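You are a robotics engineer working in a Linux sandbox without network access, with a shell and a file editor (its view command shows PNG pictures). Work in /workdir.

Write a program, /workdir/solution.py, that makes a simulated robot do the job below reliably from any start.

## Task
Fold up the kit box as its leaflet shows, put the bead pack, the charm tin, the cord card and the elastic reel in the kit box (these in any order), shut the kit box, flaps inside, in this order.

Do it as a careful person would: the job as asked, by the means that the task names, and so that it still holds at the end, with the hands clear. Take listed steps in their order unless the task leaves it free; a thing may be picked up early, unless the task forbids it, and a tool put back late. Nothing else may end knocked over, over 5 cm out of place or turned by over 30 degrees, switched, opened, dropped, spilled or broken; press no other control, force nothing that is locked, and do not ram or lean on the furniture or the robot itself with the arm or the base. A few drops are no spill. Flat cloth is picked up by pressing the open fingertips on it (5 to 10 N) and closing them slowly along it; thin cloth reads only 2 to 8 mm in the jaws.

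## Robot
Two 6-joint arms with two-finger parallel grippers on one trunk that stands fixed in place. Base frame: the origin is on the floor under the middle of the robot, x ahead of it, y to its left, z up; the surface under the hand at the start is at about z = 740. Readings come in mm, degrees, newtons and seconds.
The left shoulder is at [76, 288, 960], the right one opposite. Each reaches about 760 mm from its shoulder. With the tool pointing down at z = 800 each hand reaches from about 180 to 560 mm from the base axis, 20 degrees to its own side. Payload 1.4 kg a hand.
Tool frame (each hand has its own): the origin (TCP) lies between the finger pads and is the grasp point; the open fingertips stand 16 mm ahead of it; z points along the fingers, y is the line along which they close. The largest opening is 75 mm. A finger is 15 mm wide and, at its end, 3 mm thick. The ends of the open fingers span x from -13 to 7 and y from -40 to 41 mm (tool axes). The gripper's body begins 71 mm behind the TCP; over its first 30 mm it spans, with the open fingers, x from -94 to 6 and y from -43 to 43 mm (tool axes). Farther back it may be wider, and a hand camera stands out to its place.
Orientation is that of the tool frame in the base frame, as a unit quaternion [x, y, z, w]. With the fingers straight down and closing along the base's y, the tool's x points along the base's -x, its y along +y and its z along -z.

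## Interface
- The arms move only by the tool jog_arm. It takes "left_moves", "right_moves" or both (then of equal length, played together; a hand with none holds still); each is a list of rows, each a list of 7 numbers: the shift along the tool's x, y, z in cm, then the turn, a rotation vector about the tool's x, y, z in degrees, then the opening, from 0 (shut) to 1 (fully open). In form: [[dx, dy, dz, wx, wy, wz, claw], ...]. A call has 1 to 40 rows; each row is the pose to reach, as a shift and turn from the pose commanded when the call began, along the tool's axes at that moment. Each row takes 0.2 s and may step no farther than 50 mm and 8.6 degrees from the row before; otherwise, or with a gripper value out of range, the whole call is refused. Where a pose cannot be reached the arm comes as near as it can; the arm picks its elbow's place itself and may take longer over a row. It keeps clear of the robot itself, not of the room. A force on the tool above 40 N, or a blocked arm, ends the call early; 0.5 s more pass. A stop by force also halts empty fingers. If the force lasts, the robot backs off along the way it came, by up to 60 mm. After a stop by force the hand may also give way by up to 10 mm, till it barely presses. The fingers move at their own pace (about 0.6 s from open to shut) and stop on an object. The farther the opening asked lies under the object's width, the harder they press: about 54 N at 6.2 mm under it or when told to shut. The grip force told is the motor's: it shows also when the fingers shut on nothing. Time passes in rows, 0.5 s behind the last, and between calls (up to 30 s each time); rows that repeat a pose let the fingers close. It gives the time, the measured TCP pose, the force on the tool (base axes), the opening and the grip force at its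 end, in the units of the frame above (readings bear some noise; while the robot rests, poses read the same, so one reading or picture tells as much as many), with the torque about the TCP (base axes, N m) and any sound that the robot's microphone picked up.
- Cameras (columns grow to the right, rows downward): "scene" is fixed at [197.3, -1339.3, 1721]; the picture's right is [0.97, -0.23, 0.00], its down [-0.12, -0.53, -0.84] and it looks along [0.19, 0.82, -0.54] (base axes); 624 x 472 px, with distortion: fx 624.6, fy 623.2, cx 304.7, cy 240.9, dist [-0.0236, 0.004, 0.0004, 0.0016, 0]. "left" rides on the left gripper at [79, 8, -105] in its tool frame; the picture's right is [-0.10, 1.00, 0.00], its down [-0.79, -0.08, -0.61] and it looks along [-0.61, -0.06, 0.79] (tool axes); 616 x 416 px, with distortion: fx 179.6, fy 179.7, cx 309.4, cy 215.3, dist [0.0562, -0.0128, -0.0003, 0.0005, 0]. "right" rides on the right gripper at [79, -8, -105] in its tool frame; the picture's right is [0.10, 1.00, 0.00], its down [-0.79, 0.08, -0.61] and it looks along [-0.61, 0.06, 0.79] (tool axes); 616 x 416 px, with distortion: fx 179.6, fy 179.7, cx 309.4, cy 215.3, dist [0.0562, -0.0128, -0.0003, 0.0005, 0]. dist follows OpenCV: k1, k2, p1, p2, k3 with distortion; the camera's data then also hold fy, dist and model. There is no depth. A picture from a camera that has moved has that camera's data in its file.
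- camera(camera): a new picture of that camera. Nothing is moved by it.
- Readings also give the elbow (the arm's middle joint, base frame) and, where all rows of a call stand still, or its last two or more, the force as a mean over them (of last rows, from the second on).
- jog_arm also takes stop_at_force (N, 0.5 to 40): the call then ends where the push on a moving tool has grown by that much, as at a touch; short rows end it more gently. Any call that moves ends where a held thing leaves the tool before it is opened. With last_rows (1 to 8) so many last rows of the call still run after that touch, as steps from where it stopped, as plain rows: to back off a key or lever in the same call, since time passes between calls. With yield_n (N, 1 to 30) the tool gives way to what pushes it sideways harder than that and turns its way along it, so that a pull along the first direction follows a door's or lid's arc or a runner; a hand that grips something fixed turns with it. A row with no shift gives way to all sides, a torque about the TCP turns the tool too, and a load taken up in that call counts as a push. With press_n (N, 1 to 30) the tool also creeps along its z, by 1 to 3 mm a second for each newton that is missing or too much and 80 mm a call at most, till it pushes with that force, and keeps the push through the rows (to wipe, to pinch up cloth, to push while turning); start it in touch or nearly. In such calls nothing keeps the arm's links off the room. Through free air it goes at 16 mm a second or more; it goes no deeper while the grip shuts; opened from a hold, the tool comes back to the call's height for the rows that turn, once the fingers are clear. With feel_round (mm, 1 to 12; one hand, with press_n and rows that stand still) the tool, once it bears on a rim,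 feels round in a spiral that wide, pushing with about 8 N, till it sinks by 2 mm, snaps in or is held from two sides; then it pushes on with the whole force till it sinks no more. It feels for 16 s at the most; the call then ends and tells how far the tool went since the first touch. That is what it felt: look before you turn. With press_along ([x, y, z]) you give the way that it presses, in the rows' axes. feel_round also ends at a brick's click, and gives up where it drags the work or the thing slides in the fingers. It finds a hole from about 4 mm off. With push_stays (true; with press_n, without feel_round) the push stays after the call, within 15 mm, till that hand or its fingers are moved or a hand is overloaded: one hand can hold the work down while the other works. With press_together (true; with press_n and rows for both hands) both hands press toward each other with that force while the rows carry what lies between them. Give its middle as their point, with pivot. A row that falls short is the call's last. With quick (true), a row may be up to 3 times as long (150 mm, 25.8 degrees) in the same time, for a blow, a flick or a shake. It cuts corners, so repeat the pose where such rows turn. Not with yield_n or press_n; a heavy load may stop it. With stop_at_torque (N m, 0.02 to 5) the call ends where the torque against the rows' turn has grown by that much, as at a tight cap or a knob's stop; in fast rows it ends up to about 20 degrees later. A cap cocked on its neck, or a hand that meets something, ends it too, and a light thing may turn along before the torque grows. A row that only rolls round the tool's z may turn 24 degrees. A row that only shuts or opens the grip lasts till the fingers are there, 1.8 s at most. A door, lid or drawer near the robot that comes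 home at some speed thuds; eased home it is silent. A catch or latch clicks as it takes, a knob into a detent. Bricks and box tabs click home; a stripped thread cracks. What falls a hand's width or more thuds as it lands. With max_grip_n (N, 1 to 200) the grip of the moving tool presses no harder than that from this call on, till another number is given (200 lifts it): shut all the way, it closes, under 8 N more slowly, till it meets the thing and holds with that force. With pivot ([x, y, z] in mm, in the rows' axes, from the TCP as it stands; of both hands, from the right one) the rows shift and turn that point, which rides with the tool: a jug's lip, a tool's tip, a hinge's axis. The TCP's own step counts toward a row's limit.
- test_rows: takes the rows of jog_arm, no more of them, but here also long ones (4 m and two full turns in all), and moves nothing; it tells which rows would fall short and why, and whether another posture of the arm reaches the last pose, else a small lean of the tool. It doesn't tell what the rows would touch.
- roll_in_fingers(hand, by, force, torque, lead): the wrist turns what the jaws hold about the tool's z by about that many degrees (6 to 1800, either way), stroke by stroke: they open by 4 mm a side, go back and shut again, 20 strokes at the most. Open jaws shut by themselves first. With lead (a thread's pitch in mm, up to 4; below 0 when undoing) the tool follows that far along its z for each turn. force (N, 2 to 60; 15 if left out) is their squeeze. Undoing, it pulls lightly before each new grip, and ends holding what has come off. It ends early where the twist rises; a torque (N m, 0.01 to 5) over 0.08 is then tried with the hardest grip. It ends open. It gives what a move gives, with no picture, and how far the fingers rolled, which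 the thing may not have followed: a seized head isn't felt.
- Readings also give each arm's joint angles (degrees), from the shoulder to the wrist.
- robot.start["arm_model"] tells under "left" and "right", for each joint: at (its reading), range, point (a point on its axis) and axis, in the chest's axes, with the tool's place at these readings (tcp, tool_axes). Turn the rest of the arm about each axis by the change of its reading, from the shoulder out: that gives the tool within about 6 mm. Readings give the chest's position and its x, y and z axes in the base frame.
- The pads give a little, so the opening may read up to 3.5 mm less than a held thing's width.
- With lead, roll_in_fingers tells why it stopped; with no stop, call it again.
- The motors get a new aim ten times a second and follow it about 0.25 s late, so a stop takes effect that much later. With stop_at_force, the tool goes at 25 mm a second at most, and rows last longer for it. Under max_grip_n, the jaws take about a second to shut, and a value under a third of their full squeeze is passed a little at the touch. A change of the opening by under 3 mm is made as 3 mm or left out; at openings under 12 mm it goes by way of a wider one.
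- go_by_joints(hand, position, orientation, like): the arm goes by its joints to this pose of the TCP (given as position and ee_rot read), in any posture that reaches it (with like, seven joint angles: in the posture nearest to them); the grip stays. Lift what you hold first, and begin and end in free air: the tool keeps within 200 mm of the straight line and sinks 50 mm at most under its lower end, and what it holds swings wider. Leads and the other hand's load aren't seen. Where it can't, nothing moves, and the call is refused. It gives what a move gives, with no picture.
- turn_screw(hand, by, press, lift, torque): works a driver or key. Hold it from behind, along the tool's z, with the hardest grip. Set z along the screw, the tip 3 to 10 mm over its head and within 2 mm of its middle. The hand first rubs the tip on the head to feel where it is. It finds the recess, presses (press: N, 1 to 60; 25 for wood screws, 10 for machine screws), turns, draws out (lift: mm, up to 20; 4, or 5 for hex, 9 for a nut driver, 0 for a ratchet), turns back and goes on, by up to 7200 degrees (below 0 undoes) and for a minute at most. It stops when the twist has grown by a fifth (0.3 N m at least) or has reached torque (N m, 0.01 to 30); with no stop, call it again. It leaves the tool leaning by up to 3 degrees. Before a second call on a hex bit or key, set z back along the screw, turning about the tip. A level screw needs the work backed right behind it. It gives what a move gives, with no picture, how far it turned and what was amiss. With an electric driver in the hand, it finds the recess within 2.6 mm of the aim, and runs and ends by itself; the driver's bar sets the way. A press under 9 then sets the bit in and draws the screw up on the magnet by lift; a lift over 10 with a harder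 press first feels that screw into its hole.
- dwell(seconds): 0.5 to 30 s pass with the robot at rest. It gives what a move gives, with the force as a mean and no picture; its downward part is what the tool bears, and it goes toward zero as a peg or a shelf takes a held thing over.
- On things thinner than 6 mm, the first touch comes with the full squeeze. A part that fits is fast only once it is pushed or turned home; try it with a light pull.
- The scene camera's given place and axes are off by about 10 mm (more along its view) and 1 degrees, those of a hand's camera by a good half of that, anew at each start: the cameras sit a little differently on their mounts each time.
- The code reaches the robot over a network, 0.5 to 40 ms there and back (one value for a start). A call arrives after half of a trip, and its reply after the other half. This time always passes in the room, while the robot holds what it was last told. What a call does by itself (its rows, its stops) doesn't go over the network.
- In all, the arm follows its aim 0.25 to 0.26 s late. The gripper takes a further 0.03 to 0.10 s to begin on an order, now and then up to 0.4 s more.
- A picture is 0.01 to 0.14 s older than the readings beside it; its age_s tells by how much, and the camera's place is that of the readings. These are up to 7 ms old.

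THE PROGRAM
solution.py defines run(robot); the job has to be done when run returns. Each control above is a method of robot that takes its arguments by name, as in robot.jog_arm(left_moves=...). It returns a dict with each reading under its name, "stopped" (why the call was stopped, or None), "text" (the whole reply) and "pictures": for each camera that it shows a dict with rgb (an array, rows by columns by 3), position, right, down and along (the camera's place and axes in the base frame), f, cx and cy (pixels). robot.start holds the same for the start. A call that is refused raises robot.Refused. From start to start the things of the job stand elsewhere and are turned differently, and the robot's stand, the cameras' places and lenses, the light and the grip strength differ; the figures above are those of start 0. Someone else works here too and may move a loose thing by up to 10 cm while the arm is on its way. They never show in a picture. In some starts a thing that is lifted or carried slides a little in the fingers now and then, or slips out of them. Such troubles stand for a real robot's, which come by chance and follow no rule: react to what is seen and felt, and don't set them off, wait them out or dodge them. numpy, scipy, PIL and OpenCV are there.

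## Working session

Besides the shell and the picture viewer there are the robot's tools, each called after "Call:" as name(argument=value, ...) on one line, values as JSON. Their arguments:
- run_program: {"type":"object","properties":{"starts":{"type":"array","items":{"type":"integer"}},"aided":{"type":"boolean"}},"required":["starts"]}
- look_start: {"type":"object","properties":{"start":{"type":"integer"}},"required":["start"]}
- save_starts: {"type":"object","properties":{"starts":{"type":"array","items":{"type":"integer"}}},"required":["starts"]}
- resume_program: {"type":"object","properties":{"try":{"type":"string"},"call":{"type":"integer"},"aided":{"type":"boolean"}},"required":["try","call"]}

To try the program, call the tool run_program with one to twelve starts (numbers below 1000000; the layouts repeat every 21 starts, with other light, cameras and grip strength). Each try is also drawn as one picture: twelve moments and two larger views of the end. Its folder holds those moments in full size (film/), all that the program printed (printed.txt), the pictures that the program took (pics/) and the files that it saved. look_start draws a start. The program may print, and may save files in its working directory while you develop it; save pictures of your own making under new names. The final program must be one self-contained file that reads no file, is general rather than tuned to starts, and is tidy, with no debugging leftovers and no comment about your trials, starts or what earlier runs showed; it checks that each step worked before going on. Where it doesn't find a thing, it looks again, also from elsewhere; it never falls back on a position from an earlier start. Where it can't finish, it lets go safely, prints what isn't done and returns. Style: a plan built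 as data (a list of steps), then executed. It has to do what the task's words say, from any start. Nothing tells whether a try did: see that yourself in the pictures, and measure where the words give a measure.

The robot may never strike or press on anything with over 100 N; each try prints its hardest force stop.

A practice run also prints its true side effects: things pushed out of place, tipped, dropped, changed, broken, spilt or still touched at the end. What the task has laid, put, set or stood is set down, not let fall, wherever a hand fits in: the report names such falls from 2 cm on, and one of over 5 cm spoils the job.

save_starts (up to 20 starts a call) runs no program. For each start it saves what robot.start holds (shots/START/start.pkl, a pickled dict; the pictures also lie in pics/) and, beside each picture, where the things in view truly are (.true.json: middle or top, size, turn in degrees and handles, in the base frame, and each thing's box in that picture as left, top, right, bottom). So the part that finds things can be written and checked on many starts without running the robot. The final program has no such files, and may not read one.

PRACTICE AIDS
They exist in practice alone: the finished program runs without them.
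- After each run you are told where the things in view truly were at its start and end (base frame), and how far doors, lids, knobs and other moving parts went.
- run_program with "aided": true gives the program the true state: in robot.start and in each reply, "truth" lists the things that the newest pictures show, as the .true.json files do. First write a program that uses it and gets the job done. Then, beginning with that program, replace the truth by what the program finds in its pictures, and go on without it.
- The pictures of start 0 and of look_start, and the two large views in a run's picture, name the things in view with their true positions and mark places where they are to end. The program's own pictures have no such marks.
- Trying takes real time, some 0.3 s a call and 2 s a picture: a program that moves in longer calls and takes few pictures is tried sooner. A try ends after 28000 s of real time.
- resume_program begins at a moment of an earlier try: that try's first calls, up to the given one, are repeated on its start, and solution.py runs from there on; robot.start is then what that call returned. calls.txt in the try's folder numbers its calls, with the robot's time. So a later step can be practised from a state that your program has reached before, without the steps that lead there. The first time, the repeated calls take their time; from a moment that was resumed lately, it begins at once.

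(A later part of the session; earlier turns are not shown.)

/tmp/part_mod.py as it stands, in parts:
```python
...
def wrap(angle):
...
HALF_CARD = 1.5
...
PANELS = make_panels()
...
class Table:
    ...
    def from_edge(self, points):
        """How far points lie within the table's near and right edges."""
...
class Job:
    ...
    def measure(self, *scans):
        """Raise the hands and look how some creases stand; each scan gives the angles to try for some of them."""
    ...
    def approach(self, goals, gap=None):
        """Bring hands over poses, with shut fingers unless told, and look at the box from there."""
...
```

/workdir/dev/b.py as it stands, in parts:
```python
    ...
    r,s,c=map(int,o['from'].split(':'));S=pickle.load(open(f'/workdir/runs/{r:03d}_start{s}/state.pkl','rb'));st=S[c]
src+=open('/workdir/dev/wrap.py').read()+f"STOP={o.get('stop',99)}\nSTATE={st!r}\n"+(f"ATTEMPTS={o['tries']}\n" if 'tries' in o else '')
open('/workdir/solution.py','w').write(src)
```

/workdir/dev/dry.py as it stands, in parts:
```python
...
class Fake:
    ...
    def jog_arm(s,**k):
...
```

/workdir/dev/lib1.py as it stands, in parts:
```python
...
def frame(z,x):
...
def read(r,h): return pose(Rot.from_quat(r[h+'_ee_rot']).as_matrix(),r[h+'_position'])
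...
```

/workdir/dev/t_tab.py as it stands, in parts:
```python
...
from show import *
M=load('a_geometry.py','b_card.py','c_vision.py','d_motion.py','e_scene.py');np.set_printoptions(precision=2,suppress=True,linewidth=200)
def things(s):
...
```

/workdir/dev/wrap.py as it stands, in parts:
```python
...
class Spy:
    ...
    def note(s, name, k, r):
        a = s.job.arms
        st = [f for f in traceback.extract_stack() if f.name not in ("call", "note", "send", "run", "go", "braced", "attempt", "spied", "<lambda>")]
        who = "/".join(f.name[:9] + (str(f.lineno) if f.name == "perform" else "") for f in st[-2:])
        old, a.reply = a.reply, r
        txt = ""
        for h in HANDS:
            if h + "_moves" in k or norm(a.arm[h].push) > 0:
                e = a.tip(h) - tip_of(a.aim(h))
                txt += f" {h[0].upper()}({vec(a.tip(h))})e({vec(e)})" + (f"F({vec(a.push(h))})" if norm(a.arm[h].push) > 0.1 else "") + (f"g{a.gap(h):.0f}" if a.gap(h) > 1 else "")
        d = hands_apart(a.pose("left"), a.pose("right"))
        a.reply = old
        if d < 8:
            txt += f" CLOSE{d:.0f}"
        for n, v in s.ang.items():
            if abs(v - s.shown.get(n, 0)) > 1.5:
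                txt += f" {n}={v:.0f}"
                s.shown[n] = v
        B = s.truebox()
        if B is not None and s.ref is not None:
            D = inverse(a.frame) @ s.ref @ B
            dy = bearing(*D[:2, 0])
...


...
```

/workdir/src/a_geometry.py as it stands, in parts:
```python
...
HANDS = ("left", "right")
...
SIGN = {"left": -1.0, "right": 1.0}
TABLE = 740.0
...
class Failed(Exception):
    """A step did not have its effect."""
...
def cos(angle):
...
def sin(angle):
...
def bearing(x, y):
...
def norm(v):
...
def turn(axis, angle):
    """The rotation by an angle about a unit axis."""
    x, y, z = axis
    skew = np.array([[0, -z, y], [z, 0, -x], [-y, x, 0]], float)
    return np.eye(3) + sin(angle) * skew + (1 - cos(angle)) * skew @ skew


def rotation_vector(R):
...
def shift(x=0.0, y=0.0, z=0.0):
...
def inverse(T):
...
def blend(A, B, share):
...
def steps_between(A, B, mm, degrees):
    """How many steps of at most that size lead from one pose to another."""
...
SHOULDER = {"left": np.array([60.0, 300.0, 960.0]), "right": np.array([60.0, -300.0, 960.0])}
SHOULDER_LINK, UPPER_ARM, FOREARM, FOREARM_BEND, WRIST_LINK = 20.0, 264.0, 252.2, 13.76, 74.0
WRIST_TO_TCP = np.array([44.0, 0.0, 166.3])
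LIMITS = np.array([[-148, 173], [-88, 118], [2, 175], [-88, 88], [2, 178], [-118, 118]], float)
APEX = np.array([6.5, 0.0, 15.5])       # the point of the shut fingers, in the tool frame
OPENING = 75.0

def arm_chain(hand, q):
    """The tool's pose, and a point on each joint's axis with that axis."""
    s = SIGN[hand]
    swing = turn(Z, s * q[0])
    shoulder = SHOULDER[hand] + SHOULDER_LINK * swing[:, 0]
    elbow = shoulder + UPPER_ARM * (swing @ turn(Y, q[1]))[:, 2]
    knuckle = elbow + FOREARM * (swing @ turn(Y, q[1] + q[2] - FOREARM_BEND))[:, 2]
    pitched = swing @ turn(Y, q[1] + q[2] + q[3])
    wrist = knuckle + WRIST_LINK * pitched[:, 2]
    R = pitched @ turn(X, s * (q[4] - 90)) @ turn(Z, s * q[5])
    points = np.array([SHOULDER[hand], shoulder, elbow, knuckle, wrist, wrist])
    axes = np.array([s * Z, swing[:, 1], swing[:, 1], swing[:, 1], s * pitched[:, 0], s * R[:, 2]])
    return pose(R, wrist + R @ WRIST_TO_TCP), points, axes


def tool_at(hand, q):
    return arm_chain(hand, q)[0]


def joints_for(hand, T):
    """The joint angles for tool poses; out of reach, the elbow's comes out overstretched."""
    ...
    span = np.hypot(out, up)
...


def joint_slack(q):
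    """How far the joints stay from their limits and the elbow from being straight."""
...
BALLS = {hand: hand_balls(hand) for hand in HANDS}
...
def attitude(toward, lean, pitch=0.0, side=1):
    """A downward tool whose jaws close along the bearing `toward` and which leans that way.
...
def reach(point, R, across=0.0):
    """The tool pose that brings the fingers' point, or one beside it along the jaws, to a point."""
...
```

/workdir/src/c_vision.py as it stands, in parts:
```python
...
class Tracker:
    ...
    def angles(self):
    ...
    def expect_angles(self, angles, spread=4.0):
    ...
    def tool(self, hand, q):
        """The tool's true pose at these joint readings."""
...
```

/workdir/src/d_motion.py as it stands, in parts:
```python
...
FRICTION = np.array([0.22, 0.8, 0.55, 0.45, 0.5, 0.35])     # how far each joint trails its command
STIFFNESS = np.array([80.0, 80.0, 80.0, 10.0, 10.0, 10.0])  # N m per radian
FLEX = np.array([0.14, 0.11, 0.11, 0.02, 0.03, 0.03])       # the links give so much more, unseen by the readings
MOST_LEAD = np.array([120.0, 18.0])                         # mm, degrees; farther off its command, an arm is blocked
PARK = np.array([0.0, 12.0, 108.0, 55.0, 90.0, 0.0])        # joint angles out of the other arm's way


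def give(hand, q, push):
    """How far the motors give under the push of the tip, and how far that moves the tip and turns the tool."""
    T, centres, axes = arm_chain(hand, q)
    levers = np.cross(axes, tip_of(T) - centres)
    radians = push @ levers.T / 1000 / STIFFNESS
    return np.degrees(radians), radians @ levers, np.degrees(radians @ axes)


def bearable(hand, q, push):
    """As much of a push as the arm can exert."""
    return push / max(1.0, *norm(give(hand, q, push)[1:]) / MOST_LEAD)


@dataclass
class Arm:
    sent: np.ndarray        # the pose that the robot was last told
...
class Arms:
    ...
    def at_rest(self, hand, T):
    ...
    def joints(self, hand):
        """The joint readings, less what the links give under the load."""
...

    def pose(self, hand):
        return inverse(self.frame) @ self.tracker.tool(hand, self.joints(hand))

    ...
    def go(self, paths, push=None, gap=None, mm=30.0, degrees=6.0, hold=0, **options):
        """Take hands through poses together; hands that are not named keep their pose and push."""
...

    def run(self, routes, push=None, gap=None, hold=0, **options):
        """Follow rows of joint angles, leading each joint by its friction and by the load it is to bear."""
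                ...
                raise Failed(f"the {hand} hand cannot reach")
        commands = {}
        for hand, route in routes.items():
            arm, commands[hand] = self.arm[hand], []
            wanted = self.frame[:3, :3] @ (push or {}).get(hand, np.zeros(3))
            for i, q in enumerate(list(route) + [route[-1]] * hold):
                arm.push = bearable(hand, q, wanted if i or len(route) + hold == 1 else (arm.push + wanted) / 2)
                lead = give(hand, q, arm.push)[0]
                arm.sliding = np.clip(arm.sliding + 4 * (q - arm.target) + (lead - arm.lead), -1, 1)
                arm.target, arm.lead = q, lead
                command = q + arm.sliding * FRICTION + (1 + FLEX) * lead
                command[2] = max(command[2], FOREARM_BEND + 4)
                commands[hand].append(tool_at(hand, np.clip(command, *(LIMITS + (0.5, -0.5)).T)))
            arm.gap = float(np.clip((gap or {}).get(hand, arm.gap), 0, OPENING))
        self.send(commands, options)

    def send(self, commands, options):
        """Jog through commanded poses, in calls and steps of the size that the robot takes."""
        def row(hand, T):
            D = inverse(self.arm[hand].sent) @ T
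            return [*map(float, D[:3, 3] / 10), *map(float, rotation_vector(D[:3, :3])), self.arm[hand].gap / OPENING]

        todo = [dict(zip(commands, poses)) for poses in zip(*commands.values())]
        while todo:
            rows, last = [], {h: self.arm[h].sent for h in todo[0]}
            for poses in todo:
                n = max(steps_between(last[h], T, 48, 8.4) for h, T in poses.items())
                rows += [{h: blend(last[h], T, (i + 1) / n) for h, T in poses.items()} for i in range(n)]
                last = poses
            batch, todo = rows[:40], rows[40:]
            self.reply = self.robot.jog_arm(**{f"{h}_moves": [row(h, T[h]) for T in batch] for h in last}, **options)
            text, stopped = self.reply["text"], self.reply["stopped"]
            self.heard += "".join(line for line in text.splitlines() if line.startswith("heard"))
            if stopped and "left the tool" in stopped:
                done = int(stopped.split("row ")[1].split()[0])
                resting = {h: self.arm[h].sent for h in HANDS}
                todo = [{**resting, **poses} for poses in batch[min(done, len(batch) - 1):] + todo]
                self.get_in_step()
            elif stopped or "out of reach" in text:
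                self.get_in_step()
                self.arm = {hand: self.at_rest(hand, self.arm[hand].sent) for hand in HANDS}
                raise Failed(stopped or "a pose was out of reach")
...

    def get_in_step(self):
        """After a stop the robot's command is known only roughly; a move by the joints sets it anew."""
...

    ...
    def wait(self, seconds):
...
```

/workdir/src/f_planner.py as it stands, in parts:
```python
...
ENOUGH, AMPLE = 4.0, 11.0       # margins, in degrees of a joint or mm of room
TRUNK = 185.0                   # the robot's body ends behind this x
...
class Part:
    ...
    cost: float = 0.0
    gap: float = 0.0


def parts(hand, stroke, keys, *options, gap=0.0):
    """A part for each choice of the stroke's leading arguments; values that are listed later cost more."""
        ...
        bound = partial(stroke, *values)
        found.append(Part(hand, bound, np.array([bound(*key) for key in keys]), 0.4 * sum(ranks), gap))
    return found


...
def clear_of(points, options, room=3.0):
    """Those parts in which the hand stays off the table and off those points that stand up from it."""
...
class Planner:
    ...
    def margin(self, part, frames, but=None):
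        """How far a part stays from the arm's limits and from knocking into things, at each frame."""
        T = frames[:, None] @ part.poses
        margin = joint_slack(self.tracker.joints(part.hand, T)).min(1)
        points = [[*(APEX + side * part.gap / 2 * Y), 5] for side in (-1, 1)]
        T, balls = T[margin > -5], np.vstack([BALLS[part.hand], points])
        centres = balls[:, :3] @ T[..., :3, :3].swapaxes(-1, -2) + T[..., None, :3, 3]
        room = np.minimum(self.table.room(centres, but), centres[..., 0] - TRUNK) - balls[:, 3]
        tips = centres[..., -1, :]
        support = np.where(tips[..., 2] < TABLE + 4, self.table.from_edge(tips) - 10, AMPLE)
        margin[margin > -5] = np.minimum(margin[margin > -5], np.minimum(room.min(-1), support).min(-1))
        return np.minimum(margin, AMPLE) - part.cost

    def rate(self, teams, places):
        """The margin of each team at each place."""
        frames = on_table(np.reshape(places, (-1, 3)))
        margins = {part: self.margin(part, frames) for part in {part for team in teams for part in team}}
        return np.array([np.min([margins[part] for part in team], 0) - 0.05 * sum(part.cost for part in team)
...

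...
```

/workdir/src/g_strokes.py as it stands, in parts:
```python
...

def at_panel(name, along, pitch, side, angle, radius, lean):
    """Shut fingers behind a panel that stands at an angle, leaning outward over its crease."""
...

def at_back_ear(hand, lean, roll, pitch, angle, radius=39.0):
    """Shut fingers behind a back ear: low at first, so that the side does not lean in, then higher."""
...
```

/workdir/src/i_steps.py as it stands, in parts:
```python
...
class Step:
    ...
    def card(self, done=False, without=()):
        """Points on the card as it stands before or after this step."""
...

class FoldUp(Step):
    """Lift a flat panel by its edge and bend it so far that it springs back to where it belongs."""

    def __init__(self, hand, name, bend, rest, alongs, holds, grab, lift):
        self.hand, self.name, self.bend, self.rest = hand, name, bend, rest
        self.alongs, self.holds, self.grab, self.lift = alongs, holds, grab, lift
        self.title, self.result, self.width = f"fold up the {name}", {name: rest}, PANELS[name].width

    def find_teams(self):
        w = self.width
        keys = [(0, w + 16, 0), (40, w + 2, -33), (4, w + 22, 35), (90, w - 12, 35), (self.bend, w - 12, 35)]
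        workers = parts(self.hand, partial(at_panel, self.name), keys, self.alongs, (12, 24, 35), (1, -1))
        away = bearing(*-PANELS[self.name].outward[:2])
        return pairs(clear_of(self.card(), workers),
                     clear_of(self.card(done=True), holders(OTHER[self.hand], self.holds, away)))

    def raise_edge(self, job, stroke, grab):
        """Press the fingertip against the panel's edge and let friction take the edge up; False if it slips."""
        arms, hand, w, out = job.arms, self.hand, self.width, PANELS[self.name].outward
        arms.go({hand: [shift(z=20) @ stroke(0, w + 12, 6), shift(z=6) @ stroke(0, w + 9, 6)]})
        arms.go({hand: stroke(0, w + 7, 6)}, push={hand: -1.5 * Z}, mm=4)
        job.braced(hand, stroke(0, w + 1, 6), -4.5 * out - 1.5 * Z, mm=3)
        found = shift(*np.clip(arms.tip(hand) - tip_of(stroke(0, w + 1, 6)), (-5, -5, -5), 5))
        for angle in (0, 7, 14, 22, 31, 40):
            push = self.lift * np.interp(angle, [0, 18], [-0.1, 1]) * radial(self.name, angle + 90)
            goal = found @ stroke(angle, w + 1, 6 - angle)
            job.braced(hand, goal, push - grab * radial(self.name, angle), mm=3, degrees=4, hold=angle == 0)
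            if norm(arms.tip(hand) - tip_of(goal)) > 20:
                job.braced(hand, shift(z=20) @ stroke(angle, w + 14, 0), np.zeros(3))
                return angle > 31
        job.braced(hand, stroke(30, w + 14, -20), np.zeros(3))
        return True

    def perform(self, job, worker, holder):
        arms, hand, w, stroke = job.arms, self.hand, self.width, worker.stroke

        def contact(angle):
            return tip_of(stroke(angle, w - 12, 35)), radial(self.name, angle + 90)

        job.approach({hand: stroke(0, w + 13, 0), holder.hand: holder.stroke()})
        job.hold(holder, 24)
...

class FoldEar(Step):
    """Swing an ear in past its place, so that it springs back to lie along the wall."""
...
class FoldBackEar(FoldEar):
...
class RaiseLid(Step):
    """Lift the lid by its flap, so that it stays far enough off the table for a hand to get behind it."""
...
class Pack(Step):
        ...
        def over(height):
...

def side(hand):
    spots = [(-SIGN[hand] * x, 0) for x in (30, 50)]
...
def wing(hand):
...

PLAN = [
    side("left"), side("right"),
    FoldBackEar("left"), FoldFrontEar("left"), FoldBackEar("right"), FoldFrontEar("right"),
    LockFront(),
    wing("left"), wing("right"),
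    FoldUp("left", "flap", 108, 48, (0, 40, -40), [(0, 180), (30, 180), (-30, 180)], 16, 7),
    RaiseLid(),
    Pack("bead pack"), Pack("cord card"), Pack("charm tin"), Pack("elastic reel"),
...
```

```bash
cd /workdir
grep -n "arm_chain\|tool_at" src/c_vision.py src/e_scene.py; grep -n "def " src/c_vision.py; sed -n '/def tool/,/def expect_place/p' src/c_vision.py | head -60; cat src/e_scene.py; sed -n 225,236p src/i_steps.py | head -0; sed -n '/def check_held/,/job.take_in/p' src/i_steps.py
```

```text
src/c_vision.py:157:        return shift(*x[self.BASE[hand]]) @ tool_at(hand, q + x[self.OFFSET[hand]] + x[self.DRIFT[hand]])
src/c_vision.py:226:            _, centres, axes = arm_chain(hand, picture.q + x[self.OFFSET[hand]] + x[self.DRIFT[hand]])
6:def read_tool(reply, hand):
10:def read_camera(data):
15:def disc(size):
19:def opened(mask, size):
23:def grown(mask, size):
27:def tint(rgb):
35:    def __init__(self, hand, lens, q, gap):
54:    def project(self, camera, points):
66:    def slopes(self, camera, points):
72:    def sample(layer, pixels, outside=0.0, order=0):
76:    def card_edges(self, pixels, normals, radius):
94:    def fingertip(self, near, way):
127:    def __init__(self, start):
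135:    def place(self):
139:    def angles(self):
142:    def forget(self, part, value, spread):
147:    def expect_place(self, place, mm=6.0, degrees=3.0):
150:    def expect_angles(self, angles, spread=4.0):
154:    def tool(self, hand, q):
159:    def joints(self, hand, T):
164:    def mount(self, hand):
168:    def camera(self, picture):
171:    def own_gripper(self, picture):
182:    def box(self):
186:    def panels(self, angles=None):
189:    def outline(self, picture, places, chosen):
215:    def sensitivity(self, picture, points, gradient, owners=None):
220:        def turning(centres, axes):
238:    def correct(self, prior, J, misses, weights):
245:    def use_fingertips(self, picture):
262:    def move_on(self, picture, load=0.0):
272:    def fit(self, picture, chosen, prior, radii):
292:    def agreement(self, picture, angles, chosen):
301:    def scan(self, pictures, ranges):
309:    def overlap(self, picture, places):
326:    def candidates(self, pictures, mm, degrees):
328:        def scored(centre, span, step, arc, notch):
339:    def update(self, picture, unknown=(), begin=None):
    def tool(self, hand, q):
        """The tool's true pose at these joint readings."""
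        x = self.x
        return shift(*x[self.BASE[hand]]) @ tool_at(hand, q + x[self.OFFSET[hand]] + x[self.DRIFT[hand]])

    def joints(self, hand, T):
        """The joint readings at which the tool truly has these poses."""
        x = self.x
        return joints_for(hand, shift(*-x[self.BASE[hand]]) @ T) - x[self.OFFSET[hand]] - x[self.DRIFT[hand]]

    def mount(self, hand):
        offset, angles = np.split(self.x[self.MOUNT[hand]], 2)
        return self.mounts[hand] @ pose(turn(unit(angles), norm(angles)), offset)

    def camera(self, picture):
        return self.tool(picture.hand, picture.q) @ self.mount(picture.hand)

    def own_gripper(self, picture):
        """The pixels that the gripper under the camera covers."""
        half = picture.gap / 2
        finger = [(x, half + y, z) for x, y, z in ((8, -2, 18), (8, 5, 18), (-8, -2, 18), (-8, 5, 18),
                                                   (8, -2, -71), (8, 26, -71), (-94, -2, -71), (-94, 26, -71))]
        mask = np.zeros(picture.mat.shape, "u1")
        for corners in (finger, np.array(finger) * (1, -1, 1), grid((-96, 12), (-46, 46), (-62, -101))):
            pixels = picture.project(self.mount(picture.hand), np.array(corners, float))
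            cv2.fillConvexPoly(mask, cv2.convexHull(pixels[np.isfinite(pixels[:, 0])].astype("i4")), 1)
        return mask > 0

    def box(self):
        lift, nod, roll = self.x[self.TILT]
        return on_table(self.place) @ pose(turn(X, nod) @ turn(Y, roll), lift * Z)

    def panels(self, angles=None):
        return self.box() @ np.array(list(fold({**self.angles, **(angles or {})}).values()))

    def outline(self, picture, places, chosen):
        """The rim points of chosen panels at which the picture should show the pink ending."""
        camera = self.camera(picture)
        eye, keep = camera[:3, 3], chosen[RIM_OWNER]
        owners, cut = RIM_OWNER[keep], RIM_CUT[keep]
        points = carried(places, owners, RIM_POINT[keep])
        outward = np.einsum("nij,nj->ni", places[owners, :3, :3], RIM_NORMAL[keep])
        facing = places[owners, :3, 2]
        facing = facing * np.sign(((eye - points) * facing).sum(1))[:, None]
        points = points + HALF_CARD * facing
        pixels, slopes = picture.slopes(camera, points)
        along = np.einsum("ni,nij->nj", np.cross(outward, facing), slopes)
        normals = unit(along[:, ::-1] * (1, -1))
        gradient = np.einsum("nij,nj->ni", slopes, normals)
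        sense = np.sign((gradient * outward).sum(1))[:, None]
        normals, gradient = normals * sense, gradient * sense
        aside = 2.5 * gradient / np.square(gradient).sum(1)[:, None]
        rays = np.nan_to_num(points - eye + np.array([0 * aside, -aside, aside, 5 * outward]))
        at, inner, outer, beside = first_card(places, eye, rays.reshape(-1, 3)).reshape(4, -1)
        stripe = cut & (-2 * HALF_CARD * (gradient * facing).sum(1) > 1.3)
        slit = abs(beside - 1) < 0.03
        seen = (at > 0.985) & np.isfinite(inner) & (np.isinf(outer) | stripe) & ~slit
        seen &= ((gradient * outward).sum(1) > 0.2) & ~picture.sample(picture.hidden, pixels, 1)
        weights = np.minimum(norm(along), 1.0)
        return [a[seen] for a in (owners, points, pixels, normals, gradient, weights)]
# ---------------------------------------------------------------- the table and the goods

LEAFLET_HEIGHT = 320.0


@dataclass
class Thing:
    """A flat block, or a disc if it is as long as it is wide."""
    length: float
    width: float
    height: float
    coloured: float         # the length of the part that has its colour
    colour: object = None   # tells its pixels by their tint
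    slot: tuple = None      # its place in the box

    @property
    def round(self):
        return self.length == self.width

    def distance(self, points, place, length):
        """How far points lie outside its outline."""
        local = (points[..., :2] - place[:2]) @ turn(Z, place[2])[:2, :2]
        if self.round:
            return norm(local) - self.width / 2
        beyond = abs(local) - (length / 2, self.width / 2)
        return norm(np.maximum(beyond, 0)) + np.minimum(beyond.max(-1), 0)

    def match(self, votes, points, yaws):
        """The place at which its outline best parts high votes within from low ones without, and how well."""
        cell = points[1, 0, 0] - points[0, 0, 0]
        count = int((np.hypot(self.length, self.width) / 2 + 10) / cell)
        across, scores = cell * np.arange(-count, count + 1), []
        for yaw in yaws:
            beyond = self.distance(grid(across, across), (0, 0, yaw), self.coloured).reshape(len(across), -1)
            inside = np.clip(0.5 - beyond / cell, 0, 1)
            around = (1 - inside) * (beyond < 9)
            stencil = (inside / inside.sum() - around / around.sum()) / 2
            scores.append(cv2.filter2D(votes, -1, stencil, borderType=cv2.BORDER_CONSTANT))
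        score = np.max(scores)
        k, i, j = np.median(np.argwhere(np.array(scores) >= score - 0.004), 0).round().astype(int)
        return np.array([*points[i, j, :2], yaws[k]]), score


BOARD = Thing(290, 100, 6, 290)
GOODS = {
    "bead pack": Thing(58, 30, 17, 56, lambda r, b: (r > 0.08) & (b > 0.03) & (abs(b - r + 0.01) < 0.1), (-42, 26)),
    "cord card": Thing(62, 32, 17, 46, lambda r, b: (r > 0.3) & (b < -0.08) & (r + b > 0.12), (42, 26)),
    "charm tin": Thing(43, 43, 17, 43, lambda r, b: (abs(r + 0.045) < 0.08) & (abs(b - 0.05) < 0.1), (-42, -20)),
    "elastic reel": Thing(46, 46, 16, 46, lambda r, b: (b > 0.28) & (b > r + 0.1), (42, -20)),
}


def patch(low, high, cell, height=0.0):
    """A grid of points at a height over the table."""
    xs, ys = (np.arange(a, b, cell) for a, b in zip(low, high))
    return grid(xs, ys, [TABLE + height]).reshape(len(xs), len(ys), 3)


def from_above(tracker, pictures, masks, points, heights=(0.0,)):
    """Votes from -1 to 1 on whether masks show over points at all these heights; 0 where nothing is seen."""
    total, count = 0.0, 1e-9
    for picture, mask in zip(pictures, masks):
        camera, layer = tracker.camera(picture), np.where(tracker.own_gripper(picture), np.nan, 2.0 * mask - 1)
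        values = np.min([picture.sample(layer, picture.project(camera, points + z * Z), np.nan, 1) for z in heights], 0)
        weights = np.isfinite(values) * (200 / norm(points - camera[:3, 3])) ** 3
        total, count = total + weights * np.nan_to_num(values), count + weights
    return total / count * (count > 0.02)


def find_good(tracker, pictures, good, low, high, foot):
    """The place (x, y, yaw) of a good that stands at a height within a rectangle, or None."""
    masks = [opened(good.colour(p.red, p.blue) & ~tracker.own_gripper(p), 3) for p in pictures]
    masks, yaws = [~opened(~mask, 15) for mask in masks], np.arange(0, 180, 15.0)
    for cell in (2.0, 1.0):
        points = patch(low, high, cell, foot)
        votes = from_above(tracker, pictures, masks, points, (3.0, good.height))
        place, score = good.match(votes, points, [0.0] if good.round else yaws)
        low, high, yaws = place[:2] - 50, place[:2] + 50, place[2] + np.arange(-14, 15, 2.0)
    find_good.score = score
    return place if score > 0.42 else None


class Table:
    """The mat, and how far points stay from what lies on it and stands round it."""

    def __init__(self, tracker, pictures):
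        points = patch((100, -600), (1000, 800), 4.0)
        local = apply(inverse(tracker.box()), points)
        blank = grown(np.any([panel.covers(local) for panel in PANELS.values()], 0), 7)
        votes = from_above(tracker, pictures, [p.mat for p in pictures], points)
        mat = opened(votes > 0, 3)
        parts = ndimage.label(mat | blank)[0]
        mat &= parts == parts[blank].max()
        xs, ys = points[mat.sum(1) > 20, 0, 0], points[0, mat.sum(0) > 12, 1]
        self.low, self.high = np.array([xs[0], ys[0]]), np.array([xs[-1], ys[-1]])
        inside = ((points[..., :2] > self.low) & (points[..., :2] < self.high)).all(-1)
        self.board = BOARD.match(np.where(inside & ~blank, -votes, -1.0), points, np.arange(0, 180, 3.0))[0]
        self.goods = {}

    def foot(self, place):
        """How high over the table a good stands at a place."""
        return BOARD.height * (BOARD.distance(place, self.board, BOARD.length) < 0)

    def from_edge(self, points):
        """How far points lie within the table's near and right edges."""
        return (points[..., :2] - self.low).min(-1) + 15

    def room(self, points, but=None):
        """The distance of points from the leaflet and the tools behind the mat, and from the goods.

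        The board counts too, unless a good is left out in order to take it.
        """
        solids = [((self.high + (-30, 70) - points[..., :2]).min(-1), LEAFLET_HEIGHT)]
        solids += [(GOODS[name].distance(points, place, GOODS[name].length), self.foot(place) + GOODS[name].height)
                   for name, place in self.goods.items() if name != but]
        if not but:
            solids.append((BOARD.distance(points, self.board, BOARD.length), BOARD.height))
        aside = np.array([solid[0] for solid in solids])
        above = np.array([points[..., 2] - TABLE - solid[1] for solid in solids])
        return np.where((aside > 0) & (above > 0), np.hypot(aside, above), np.maximum(aside, above)).min(0)


    def check_held(self, job, hand, camera):
        if abs(job.arms.gap(hand) - self.span(camera)) > 7:
            del job.table.goods[self.name]
            raise Failed("it is not between the fingers")

    def perform(self, job, drop):
        arms, hand, (camera, pitch) = job.arms, drop.hand, drop.stroke.args
        self.take(job, hand, camera, pitch)
        self.check_held(job, hand, camera)
        arms.travel({hand: drop.stroke(self.good.slot, 64)})
        self.check_held(job, hand, camera)
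        job.take_in([arms.picture(hand)], job.tracker.place, 4)
```

```bash
cd /workdir && mkdir -p dev/bak && cp -r src dev/bak/src_055 && python3 - <<'E'
import re
def sub(f,a,b,n=1):
    s=open('src/'+f).read(); assert s.count(a)>=1,(f,a); open('src/'+f,'w').write(s.replace(a,b) if n==0 else s.replace(a,b,n))
def between(f,a,b,new):
    s=open('src/'+f).read(); i=s.index(a); j=s.index(b,i); open('src/'+f,'w').write(s[:i]+new+s[j:])
sub('a_geometry.py','''    """The rotation by an angle about a unit axis."""
    x, y, z = axis
    skew = np.array([[0, -z, y], [z, 0, -x], [-y, x, 0]], float)
    return np.eye(3) + sin(angle) * skew + (1 - cos(angle)) * skew @ skew
''','''    """The rotation by an angle about a unit axis."""
    (x, y, z), angle = axis, np.asarray(angle)[..., None, None]
    skew = np.array([[0, -z, y], [z, 0, -x], [-y, x, 0]], float)
    return np.eye(3) + sin(angle) * skew + (1 - cos(angle)) * (skew @ skew)
''')
between('a_geometry.py','def arm_chain','def joints_for','''def arm_chain(hand, q):
    """The tool's axes and origin, and a point on each joint's axis with that axis."""
    s, q = SIGN[hand], np.moveaxis(q, -1, 0)
    swing = turn(Z, s * q[0])
    shoulder = SHOULDER[hand] + SHOULDER_LINK * swing[..., 0]
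    elbow = shoulder + UPPER_ARM * (swing @ turn(Y, q[1]))[..., 2]
    knuckle = elbow + FOREARM * (swing @ turn(Y, q[1] + q[2] - FOREARM_BEND))[..., 2]
    pitched = swing @ turn(Y, q[1] + q[2] + q[3])
    wrist = knuckle + WRIST_LINK * pitched[..., 2]
    R = pitched @ turn(X, s * (q[4] - 90)) @ turn(Z, s * q[5])
    points = np.stack([shoulder - SHOULDER_LINK * swing[..., 0], shoulder, elbow, knuckle, wrist, wrist], -2)
    axes = np.stack([s * swing[..., 2], *[swing[..., 1]] * 3, s * pitched[..., 0], s * R[..., 2]], -2)
    return R, wrist + R @ WRIST_TO_TCP, points, axes


def tool_at(hand, q):
    return pose(*arm_chain(hand, q)[:2])


''')
sub('c_vision.py','_, centres, axes = arm_chain(','*_, centres, axes = arm_chain(')
between('d_motion.py','def give','@dataclass','''def give(hand, q, push):
    """How far the motors give under the push of the tip, and how far that moves the tip and turns the tool."""
    R, origin, centres, axes = arm_chain(hand, q)
    levers = np.cross(axes, (origin + R @ APEX)[..., None, :] - centres)
    radians = (levers @ push[..., None])[..., 0] / 1000 / STIFFNESS
    moved, turned = ((radians[..., None] * rates).sum(-2) for rates in (levers, axes))
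    return np.degrees(radians), moved, np.degrees(turned)


def strain(hand, q, push):
    """A push as a share of the most that the arm can exert."""
    return np.maximum(*(norm(lead) / most for lead, most in zip(give(hand, q, push)[1:], MOST_LEAD)))


''')
sub('d_motion.py','MOST_LEAD = np.array([120.0, 18.0])                         #','MOST_LEAD = (120.0, 17.0)                                   #')
between('d_motion.py','        commands = {}\n','    def get_in_step','''        commands = {}
        for hand, route in routes.items():
            arm, commands[hand] = self.arm[hand], []
            wanted = self.frame[:3, :3] @ (push or {}).get(hand, np.zeros(3))
            before, arm.gap = arm.gap, float(np.clip((gap or {}).get(hand, arm.gap), 0, OPENING))
            for i, q in enumerate(list(route) + [route[-1]] * hold):
                arm.push = wanted if i or len(route) + hold == 1 else (arm.push + wanted) / 2
                arm.push = arm.push / max(strain(hand, q, arm.push), 1.0)
                lead = give(hand, q, arm.push)[0]
                arm.sliding = np.clip(arm.sliding + 4 * (q - arm.target) + (lead - arm.lead), -1, 1)
                arm.target, arm.lead = q, lead
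                command = q + arm.sliding * FRICTION + (1 + FLEX) * lead
                command[2] = max(command[2], FOREARM_BEND + 4)
                to_go = gradually * max(1 - (i + 1) / len(route), 0) * (before - arm.gap)
                commands[hand].append((tool_at(hand, np.clip(command, *(LIMITS + (0.5, -0.5)).T)),
                                       arm.gap + JAW_STEP * int(to_go / JAW_STEP)))
        self.send([dict(zip(commands, row)) for row in zip(*commands.values())], options)

    def send(self, todo, options):
        """Jog through commanded poses and openings, in calls and steps of the size that the robot takes."""
        def jog(hand, T, gap):
            D = inverse(self.arm[hand].sent) @ T
            return [*map(float, D[:3, 3] / 10), *map(float, rotation_vector(D[:3, :3])), gap / OPENING]

        while todo:
            rows, last = [], {h: self.arm[h].sent for h in todo[0]}
            for row in todo:
                n = max(steps_between(last[h], T, 48, 8.4) for h, (T, _) in row.items())
                rows += [{h: (blend(last[h], T, (i + 1) / n), gap) for h, (T, gap) in row.items()} for i in range(n)]
                last = {h: T for h, (T, _) in row.items()}
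            batch, todo = rows[:40], rows[40:]
            self.reply = self.robot.jog_arm(**{f"{h}_moves": [jog(h, *row[h]) for row in batch] for h in last}, **options)
            text, stopped = self.reply["text"], self.reply["stopped"]
            self.heard += "".join(line for line in text.splitlines() if line.startswith("heard"))
            if stopped and "left the tool" in stopped:
                done = int(stopped.split("row ")[1].split()[0])
                resting = {h: (arm.sent, arm.gap) for h, arm in self.arm.items()}
                todo = [{**resting, **row} for row in batch[min(done, len(batch) - 1):] + todo]
                self.get_in_step()
            elif stopped or "out of reach" in text:
                self.get_in_step()
                self.arm = {hand: self.at_rest(hand, self.arm[hand].sent) for hand in HANDS}
                raise Failed(stopped or "a pose was out of reach")
            else:
                for hand, (T, _) in batch[-1].items():
                    self.arm[hand].sent = T

''')
sub('d_motion.py','def run(self, routes, push=None, gap=None, hold=0, **options):','def run(self, routes, push=None, gap=None, hold=0, gradually=False, **options):')
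sub('d_motion.py','PARK = np','JAW_STEP = 3.5                                              # the least by which the opening can be changed\nPARK = np')
sub('d_motion.py','''    def pose(self, hand):
        return inv''','''    def squeeze(self, hand):
        return self.reply[f"{hand}_grasp_force"]

    def pose(self, hand):
        return inv''')
# planner
sub('f_planner.py','''    gap: float = 0.0

''','''    gap: float = 0.0
    push: object = None     # the force that it needs in its first pose

''')
sub('f_planner.py','def parts(hand, stroke, keys, *options, gap=0.0):','def parts(hand, stroke, keys, *options, gap=0.0, push=None):')
sub('f_planner.py','0.4 * sum(ranks), gap))','0.4 * sum(ranks), gap, push))')
between('f_planner.py','        T = frames[:, None] @ part.poses','    def rate','''        T = frames[:, None] @ part.poses
        q = self.tracker.joints(part.hand, T)
        margin = joint_slack(q).min(1)
        near = margin > -5
        balls = np.vstack([BALLS[part.hand], [[*(APEX + side * part.gap / 2 * Y), 5] for side in (-1, 1)]])
        centres = balls[:, :3] @ T[near, :, :3, :3].swapaxes(-1, -2) + T[near, :, None, :3, 3]
        room = np.minimum(self.table.room(centres, but), centres[..., 0] - TRUNK) - balls[:, 3]
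        support = np.where(centres[..., 2] < TABLE + 4, self.table.from_edge(centres) - 10, AMPLE)
        margin[near] = np.minimum(margin[near], np.minimum(room, support).min((1, 2)))
        if part.push is not None:
            strength = 30 * (1.2 - strain(part.hand, q[near, 0], frames[near, :3, :3] @ part.push))
            margin[near] = np.minimum(margin[near], strength)
        return np.minimum(margin, AMPLE) - part.cost

''')
between('g_strokes.py','def at_panel','def at_back_ear','''def astride(name, along, pitch, side, inside, roll, gap):
    """Jaws across a crease: one finger stands on the card that far inside it, and the hand rolls about that finger."""
    panel = PANELS[name]
    foot = panel.hinge + along * panel.axis - inside * panel.outward + HALF_CARD * Z
    return reach(foot, attitude(bearing(*panel.outward[:2]), -roll, pitch, side), -side * gap / 2)


''')
between('i_steps.py','class FoldUp','class FoldEar','''class FoldUp(Step):
    """Bend a flat panel so far that it springs back to where it belongs.

    One finger presses the card onto the table, the other grips the panel's edge, and a roll of the hand takes the
    edge up.  Each such stroke leaves the panel steeper, till the jaws can shut and so fold it over.
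    """
    LEVEL, ROLL, PRESS, SQUEEZE = -2.3, 27.0, 22.0, 14

    def __init__(self, name, bend, rest, alongs):
        self.name, self.bend, self.rest, self.alongs = name, bend, rest, alongs
        self.title, self.result, self.width = f"fold up the {name}", {name: rest}, PANELS[name].width
        self.push = -self.PRESS * Z - 7 * PANELS[name].outward

    def find_teams(self):
        first, last = self.inside(0), self.inside(90)
        keys = [(first, self.LEVEL, OPENING), (first, self.ROLL, OPENING), (last, self.ROLL, 10)]
        return [(part,) for hand in HANDS for part in clear_of(self.card(without=[self.name]), parts(
            hand, partial(astride, self.name), keys, self.alongs, (14, 22, 7), (1, -1), gap=OPENING, push=self.push))]

    def inside(self, angle):
        """How far inside the crease the inner finger stands, for a panel at this angle."""
        return min(OPENING - 5 - self.width * cos(angle), self.width)

    def opening(self, inside, roll, angle):
        """The opening at which the outer finger touches the panel: at its edge first, later on its face."""
        if angle < 90 + roll:
            return inside * cos(roll) + self.width * cos(angle - roll)
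        return (inside * sin(angle) + HALF_CARD * (1 + cos(angle))) / sin(angle - roll)

    def stroke(self, job, part, begin):
        """Take the panel on from an angle; gives how far it was bent."""
        arms, hand, inside = job.arms, part.hand, self.inside(begin)
        at, push = partial(part.stroke, inside), {hand: self.push}
        slope = sin(begin - self.LEVEL) + inside * (sin(self.ROLL) - sin(self.LEVEL)) / self.width
        end = self.ROLL + np.degrees(np.arcsin(min(slope, 0.94)))
        first, gap = self.opening(inside, self.LEVEL, begin), self.opening(inside, self.ROLL, end)
        if end > self.ROLL + 55:
            end = self.bend if inside > self.width - 4 else 120
        last = self.opening(inside, self.ROLL, end) - (12 if end < 100 else 1)
        arms.go({hand: shift(z=8) @ at(self.LEVEL, OPENING)})
        arms.go({hand: shift(z=-1) @ at(self.LEVEL, OPENING)}, push={hand: -1.5 * Z}, mm=4, hold=1)
        arms.go({hand: at(self.LEVEL, OPENING)}, push={hand: -self.PRESS * Z})
        arms.go({hand: at(self.LEVEL, first)}, push, {hand: first - 18}, hold=3, max_grip_n=self.SQUEEZE)
        arms.go({hand: at(self.ROLL, gap)}, push, {hand: max(gap - 12, last)}, degrees=3, gradually=True)
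        if end > 100:
            arms.go({hand: at(self.ROLL, last)}, push, {hand: last}, mm=2.5, hold=2, gradually=True,
                    max_grip_n=self.SQUEEZE + 6)
        held = arms.squeeze(hand) > 2
        if held and end > 140:
            arms.wait(6)
        arms.go({hand: at(self.ROLL, OPENING)}, {hand: -8 * Z}, {hand: OPENING}, mm=8, gradually=True, max_grip_n=200)
        arms.go({hand: at(self.LEVEL + 4, OPENING)}, {hand: -3 * Z})
        return end if held else None

    def perform(self, job, part):
        job.approach({part.hand: part.stroke(self.inside(0), self.LEVEL, OPENING)}, gap={part.hand: OPENING})
        bent = self.stroke(job, part, job.tracker.angles[self.name])
        while bent and bent != self.bend:
            bent = self.stroke(job, part, 0.53 * (bent - 12))
        job.tracker.expect_angles(self.result if bent else {self.name: 15})
        angle = job.measure({self.name: np.arange(0, 130, 4)})[self.name]
        if angle < self.rest - 14:
            raise Failed(f"it stands at {angle:.0f} degrees")


''')
between('i_steps.py','def side(hand)','    FoldBackEar("left")','''PLAN = [
    FoldUp("left side", 152, 83, (0, 25, -25)), FoldUp("right side", 152, 83, (0, 25, -25)),
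''')
between('i_steps.py','    wing("left"), wing','    RaiseLid(),','''    FoldUp("flap", 106, 48, (0, 35, -35)),
    FoldUp("left wing", 175, 100, (0, -12, 12)), FoldUp("right wing", 175, 100, (0, -12, 12)),
''')
E
grep -n "bearable" src/*.py; time python3 dev/t_plan.py; (python3 dev/t_plan.py 0 1 2 3 4 5 6 7 8 9 > v/pl1.txt &  python3 dev/t_plan.py 10 11 12 13 14 15 16 17 18 19 > v/pl2.txt; wait); cat v/pl1.txt v/pl2.txt
```

```text
fold up the left side 36 [36] 0.0
fold up the right side 36 [36] 0.0
fold in the left back ear 313 [8, 43] 0.0
fold in the left front ear 180 [6, 38] 0.0
fold in the right back ear 313 [8, 43] 0.0
fold in the right front ear 180 [6, 38] 0.0
raise and lock the front wall 8 [4, 2] 0.0
fold up the flap 36 [36] 0.0
fold up the left wing 36 [36] 0.0
fold up the right wing 36 [36] 0.0
raise the lid 54 [3, 18] 0.0
put the bead pack in the box 26 [26] 0.0
put the cord card in the box 26 [26] 0.0
put the charm tin in the box 16 [16] 0.1
put the elastic reel in the box 16 [16] 0.1
shut the box 9 [3, 3] 0.0
66 [array([349., 300., 888.]), array([ 349., -300.,  888.])]
0 ls10 rs6 lbe11 >398,111,-81 lfe10 rbe10 rfe10 >398,126,-6 lfw10 f10 lw11 >548,36,53 rw8 l9 >503,6,30 bp9 cc10 ct11 er10 shut11 11s
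1 ls10 rs9 lbe8 >373,44,-94 lfe10 rbe11 rfe10 >373,134,-4 lfw10 f10 lw11 >538,-75,48 rw9 l10 bp11 cc10 ct11 >448,14,3 er11 shut11 8s
2 ls10 rs10 lbe11 >382,76,-90 lfe9 rbe11 rfe10 >367,196,-8 lfw10 f10 lw11 >547,61,51 rw9 l9 bp11 cc10 ct11 er10 >517,61,29 shut11 8s
3 ls10 >360,160,-53 rs9 lbe10 >390,115,-83 lfe10 rbe11 rfe10 >405,160,-1 lfw10 f10 lw11 >540,-4,51 rw10 l10 bp11 cc10 ct10 er10 >540,-4,28 shut11 12s
4 ls11 >456,137,-46 >396,92,-83 rs10 lbe11 lfe10 rbe11 rfe10 >396,182,-8 lfw10 f10 lw11 >486,32,36 rw8 l10 bp11 cc10 ct11 >426,32,13 er11 shut11 15s
5 ls11 rs5 lbe10 lfe5 >380,218,-98 rbe11 rfe11 >350,218,-16 **lfw2** f10 lw11 >560,98,58 rw10 l9 bp11 cc10 ct10 er10 >485,128,28 shut11 12s
6 ls11 rs9 lbe11 >401,125,-80 lfe10 rbe10 rfe10 >371,155,-20 lfw10 f10 lw11 >551,125,54 rw10 l9 bp11 >386,110,16 cc10 ct11 er10 shut10 11s
7 ls11 rs7 lbe10 >467,216,-65 lfe9 >452,171,-103 rbe10 rfe10 >467,216,1 **lfw-30** f10 >587,156,61 lw10 rw10 >467,171,16 l10 bp10 cc10 ct10 er11 shut11 12s
8 ls10 rs9 >409,69,-87 lbe11 lfe10 rbe11 rfe10 >379,114,-27 lfw10 f10 lw11 >529,54,47 rw9 l10 bp11 >439,24,10 cc9 ct11 er9 shut11 13s
9 ls10 >449,28,-84 rs10 lbe11 lfe10 rbe11 rfe10 >419,43,-24 lfw10 f10 lw11 >539,-16,50 rw10 l10 bp11 >449,-61,35 cc9 ct11 er9 shut10 13s
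10 ls11 rs11 lbe11 lfe11 rbe10 >411,30,-82 rfe10 >441,135,-22 lfw10 f10 lw11 >426,-44,22 rw7 l10 bp11 cc11 ct11 er10 shut11 6s
11 ls11 rs7 >427,134,-53 lbe10 lfe10 >382,134,-76 rbe10 rfe10 >367,194,-8 lfw10 f9 lw10 >562,89,58 rw9 l9 bp10 >457,44,6 cc10 ct11 er10 shut11 14s
12 ls10 rs10 lbe4 >401,86,-85 lfe10 rbe11 rfe10 >416,161,11 lfw9 f11 >536,-18,41 lw10 rw9 l10 bp11 cc9 ct10 >431,71,-10 er11 shut11 7s
13 ls10 >400,41,-65 rs11 lbe11 lfe10 rbe9 >400,41,-80 rfe10 >385,56,-20 lfw10 f10 lw11 >535,-33,46 rw9 l10 bp11 cc10 ct11 >460,-63,31 er11 shut11 12s
14 >416,29,50 ls10 rs9 >416,89,-17 lbe10 lfe10 >371,-15,72 **rbe-22** >416,44,-9 **rfe-18** >416,119,-9 lfw10 f10 lw11 >431,59,50 rw10 >446,59,20 l11 **bp-2** cc10 ct11 er10 shut11 14s
15 ls11 >427,114,-57 >412,69,-80 rs10 lbe11 lfe10 rbe11 rfe10 >412,114,-20 lfw10 f10 lw11 >502,-20,39 rw9 l10 bp9 cc10 ct11 er10 >502,-20,32 shut11 16s
16 >360,244,-103 ls10 rs10 lbe11 >405,229,-65 lfe10 >360,199,-88 rbe10 rfe10 >345,240,-5 >345,240,16 **lfw-3** f10 >510,210,76 lw10 rw10 >465,165,16 l10 bp11 cc11 ct11 er11 shut11 22s
17 >471,185,-25 ls11 >411,275,-78 rs10 lbe10 >396,110,-78 lfe10 rbe10 rfe10 >381,200,11 lfw10 f11 >561,95,56 lw11 rw9 l9 bp10 cc10 ct10 er10 >501,80,34 shut11 23s
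18 ls11 rs10 lbe11 lfe10 rbe11 rfe10 >419,109,-10 lfw10 f10 lw11 >539,-55,49 rw9 l9 bp11 cc10 ct11 er10 >539,-55,26 shut11 8s
19 ls11 >406,57,-85 rs10 lbe11 lfe10 rbe11 rfe10 >391,147,-10 lfw10 f10 lw11 >556,57,56 rw9 l9 bp10 >451,-17,19 cc11 ct11 er11 shut11 15s
real	0m0.903s
user	0m0.990s
sys	0m0.052s
```

```bash
cd /workdir && cat > dev/p6.py <<'E'
PLAN = [PLAN[i] for i in (0, 1, 7, 8, 9)]
E
python3 - <<'E'
s=open('/workdir/dev/wrap.py').read()
s=s.replace('''(f"g{a.gap(h):.0f}" if a.gap(h) > 1 else "")''','''(f"g{a.gap(h):.0f}" if a.gap(h) > 1 else "") + (f"G{a.squeeze(h):.0f}" if a.gap(h) > 1 and a.squeeze(h) > 1 else "")''')
open('/workdir/dev/wrap.py','w').write(s)
E
python3 dev/b.py patch=p6.py tries=2
```

```text
(no output)
```

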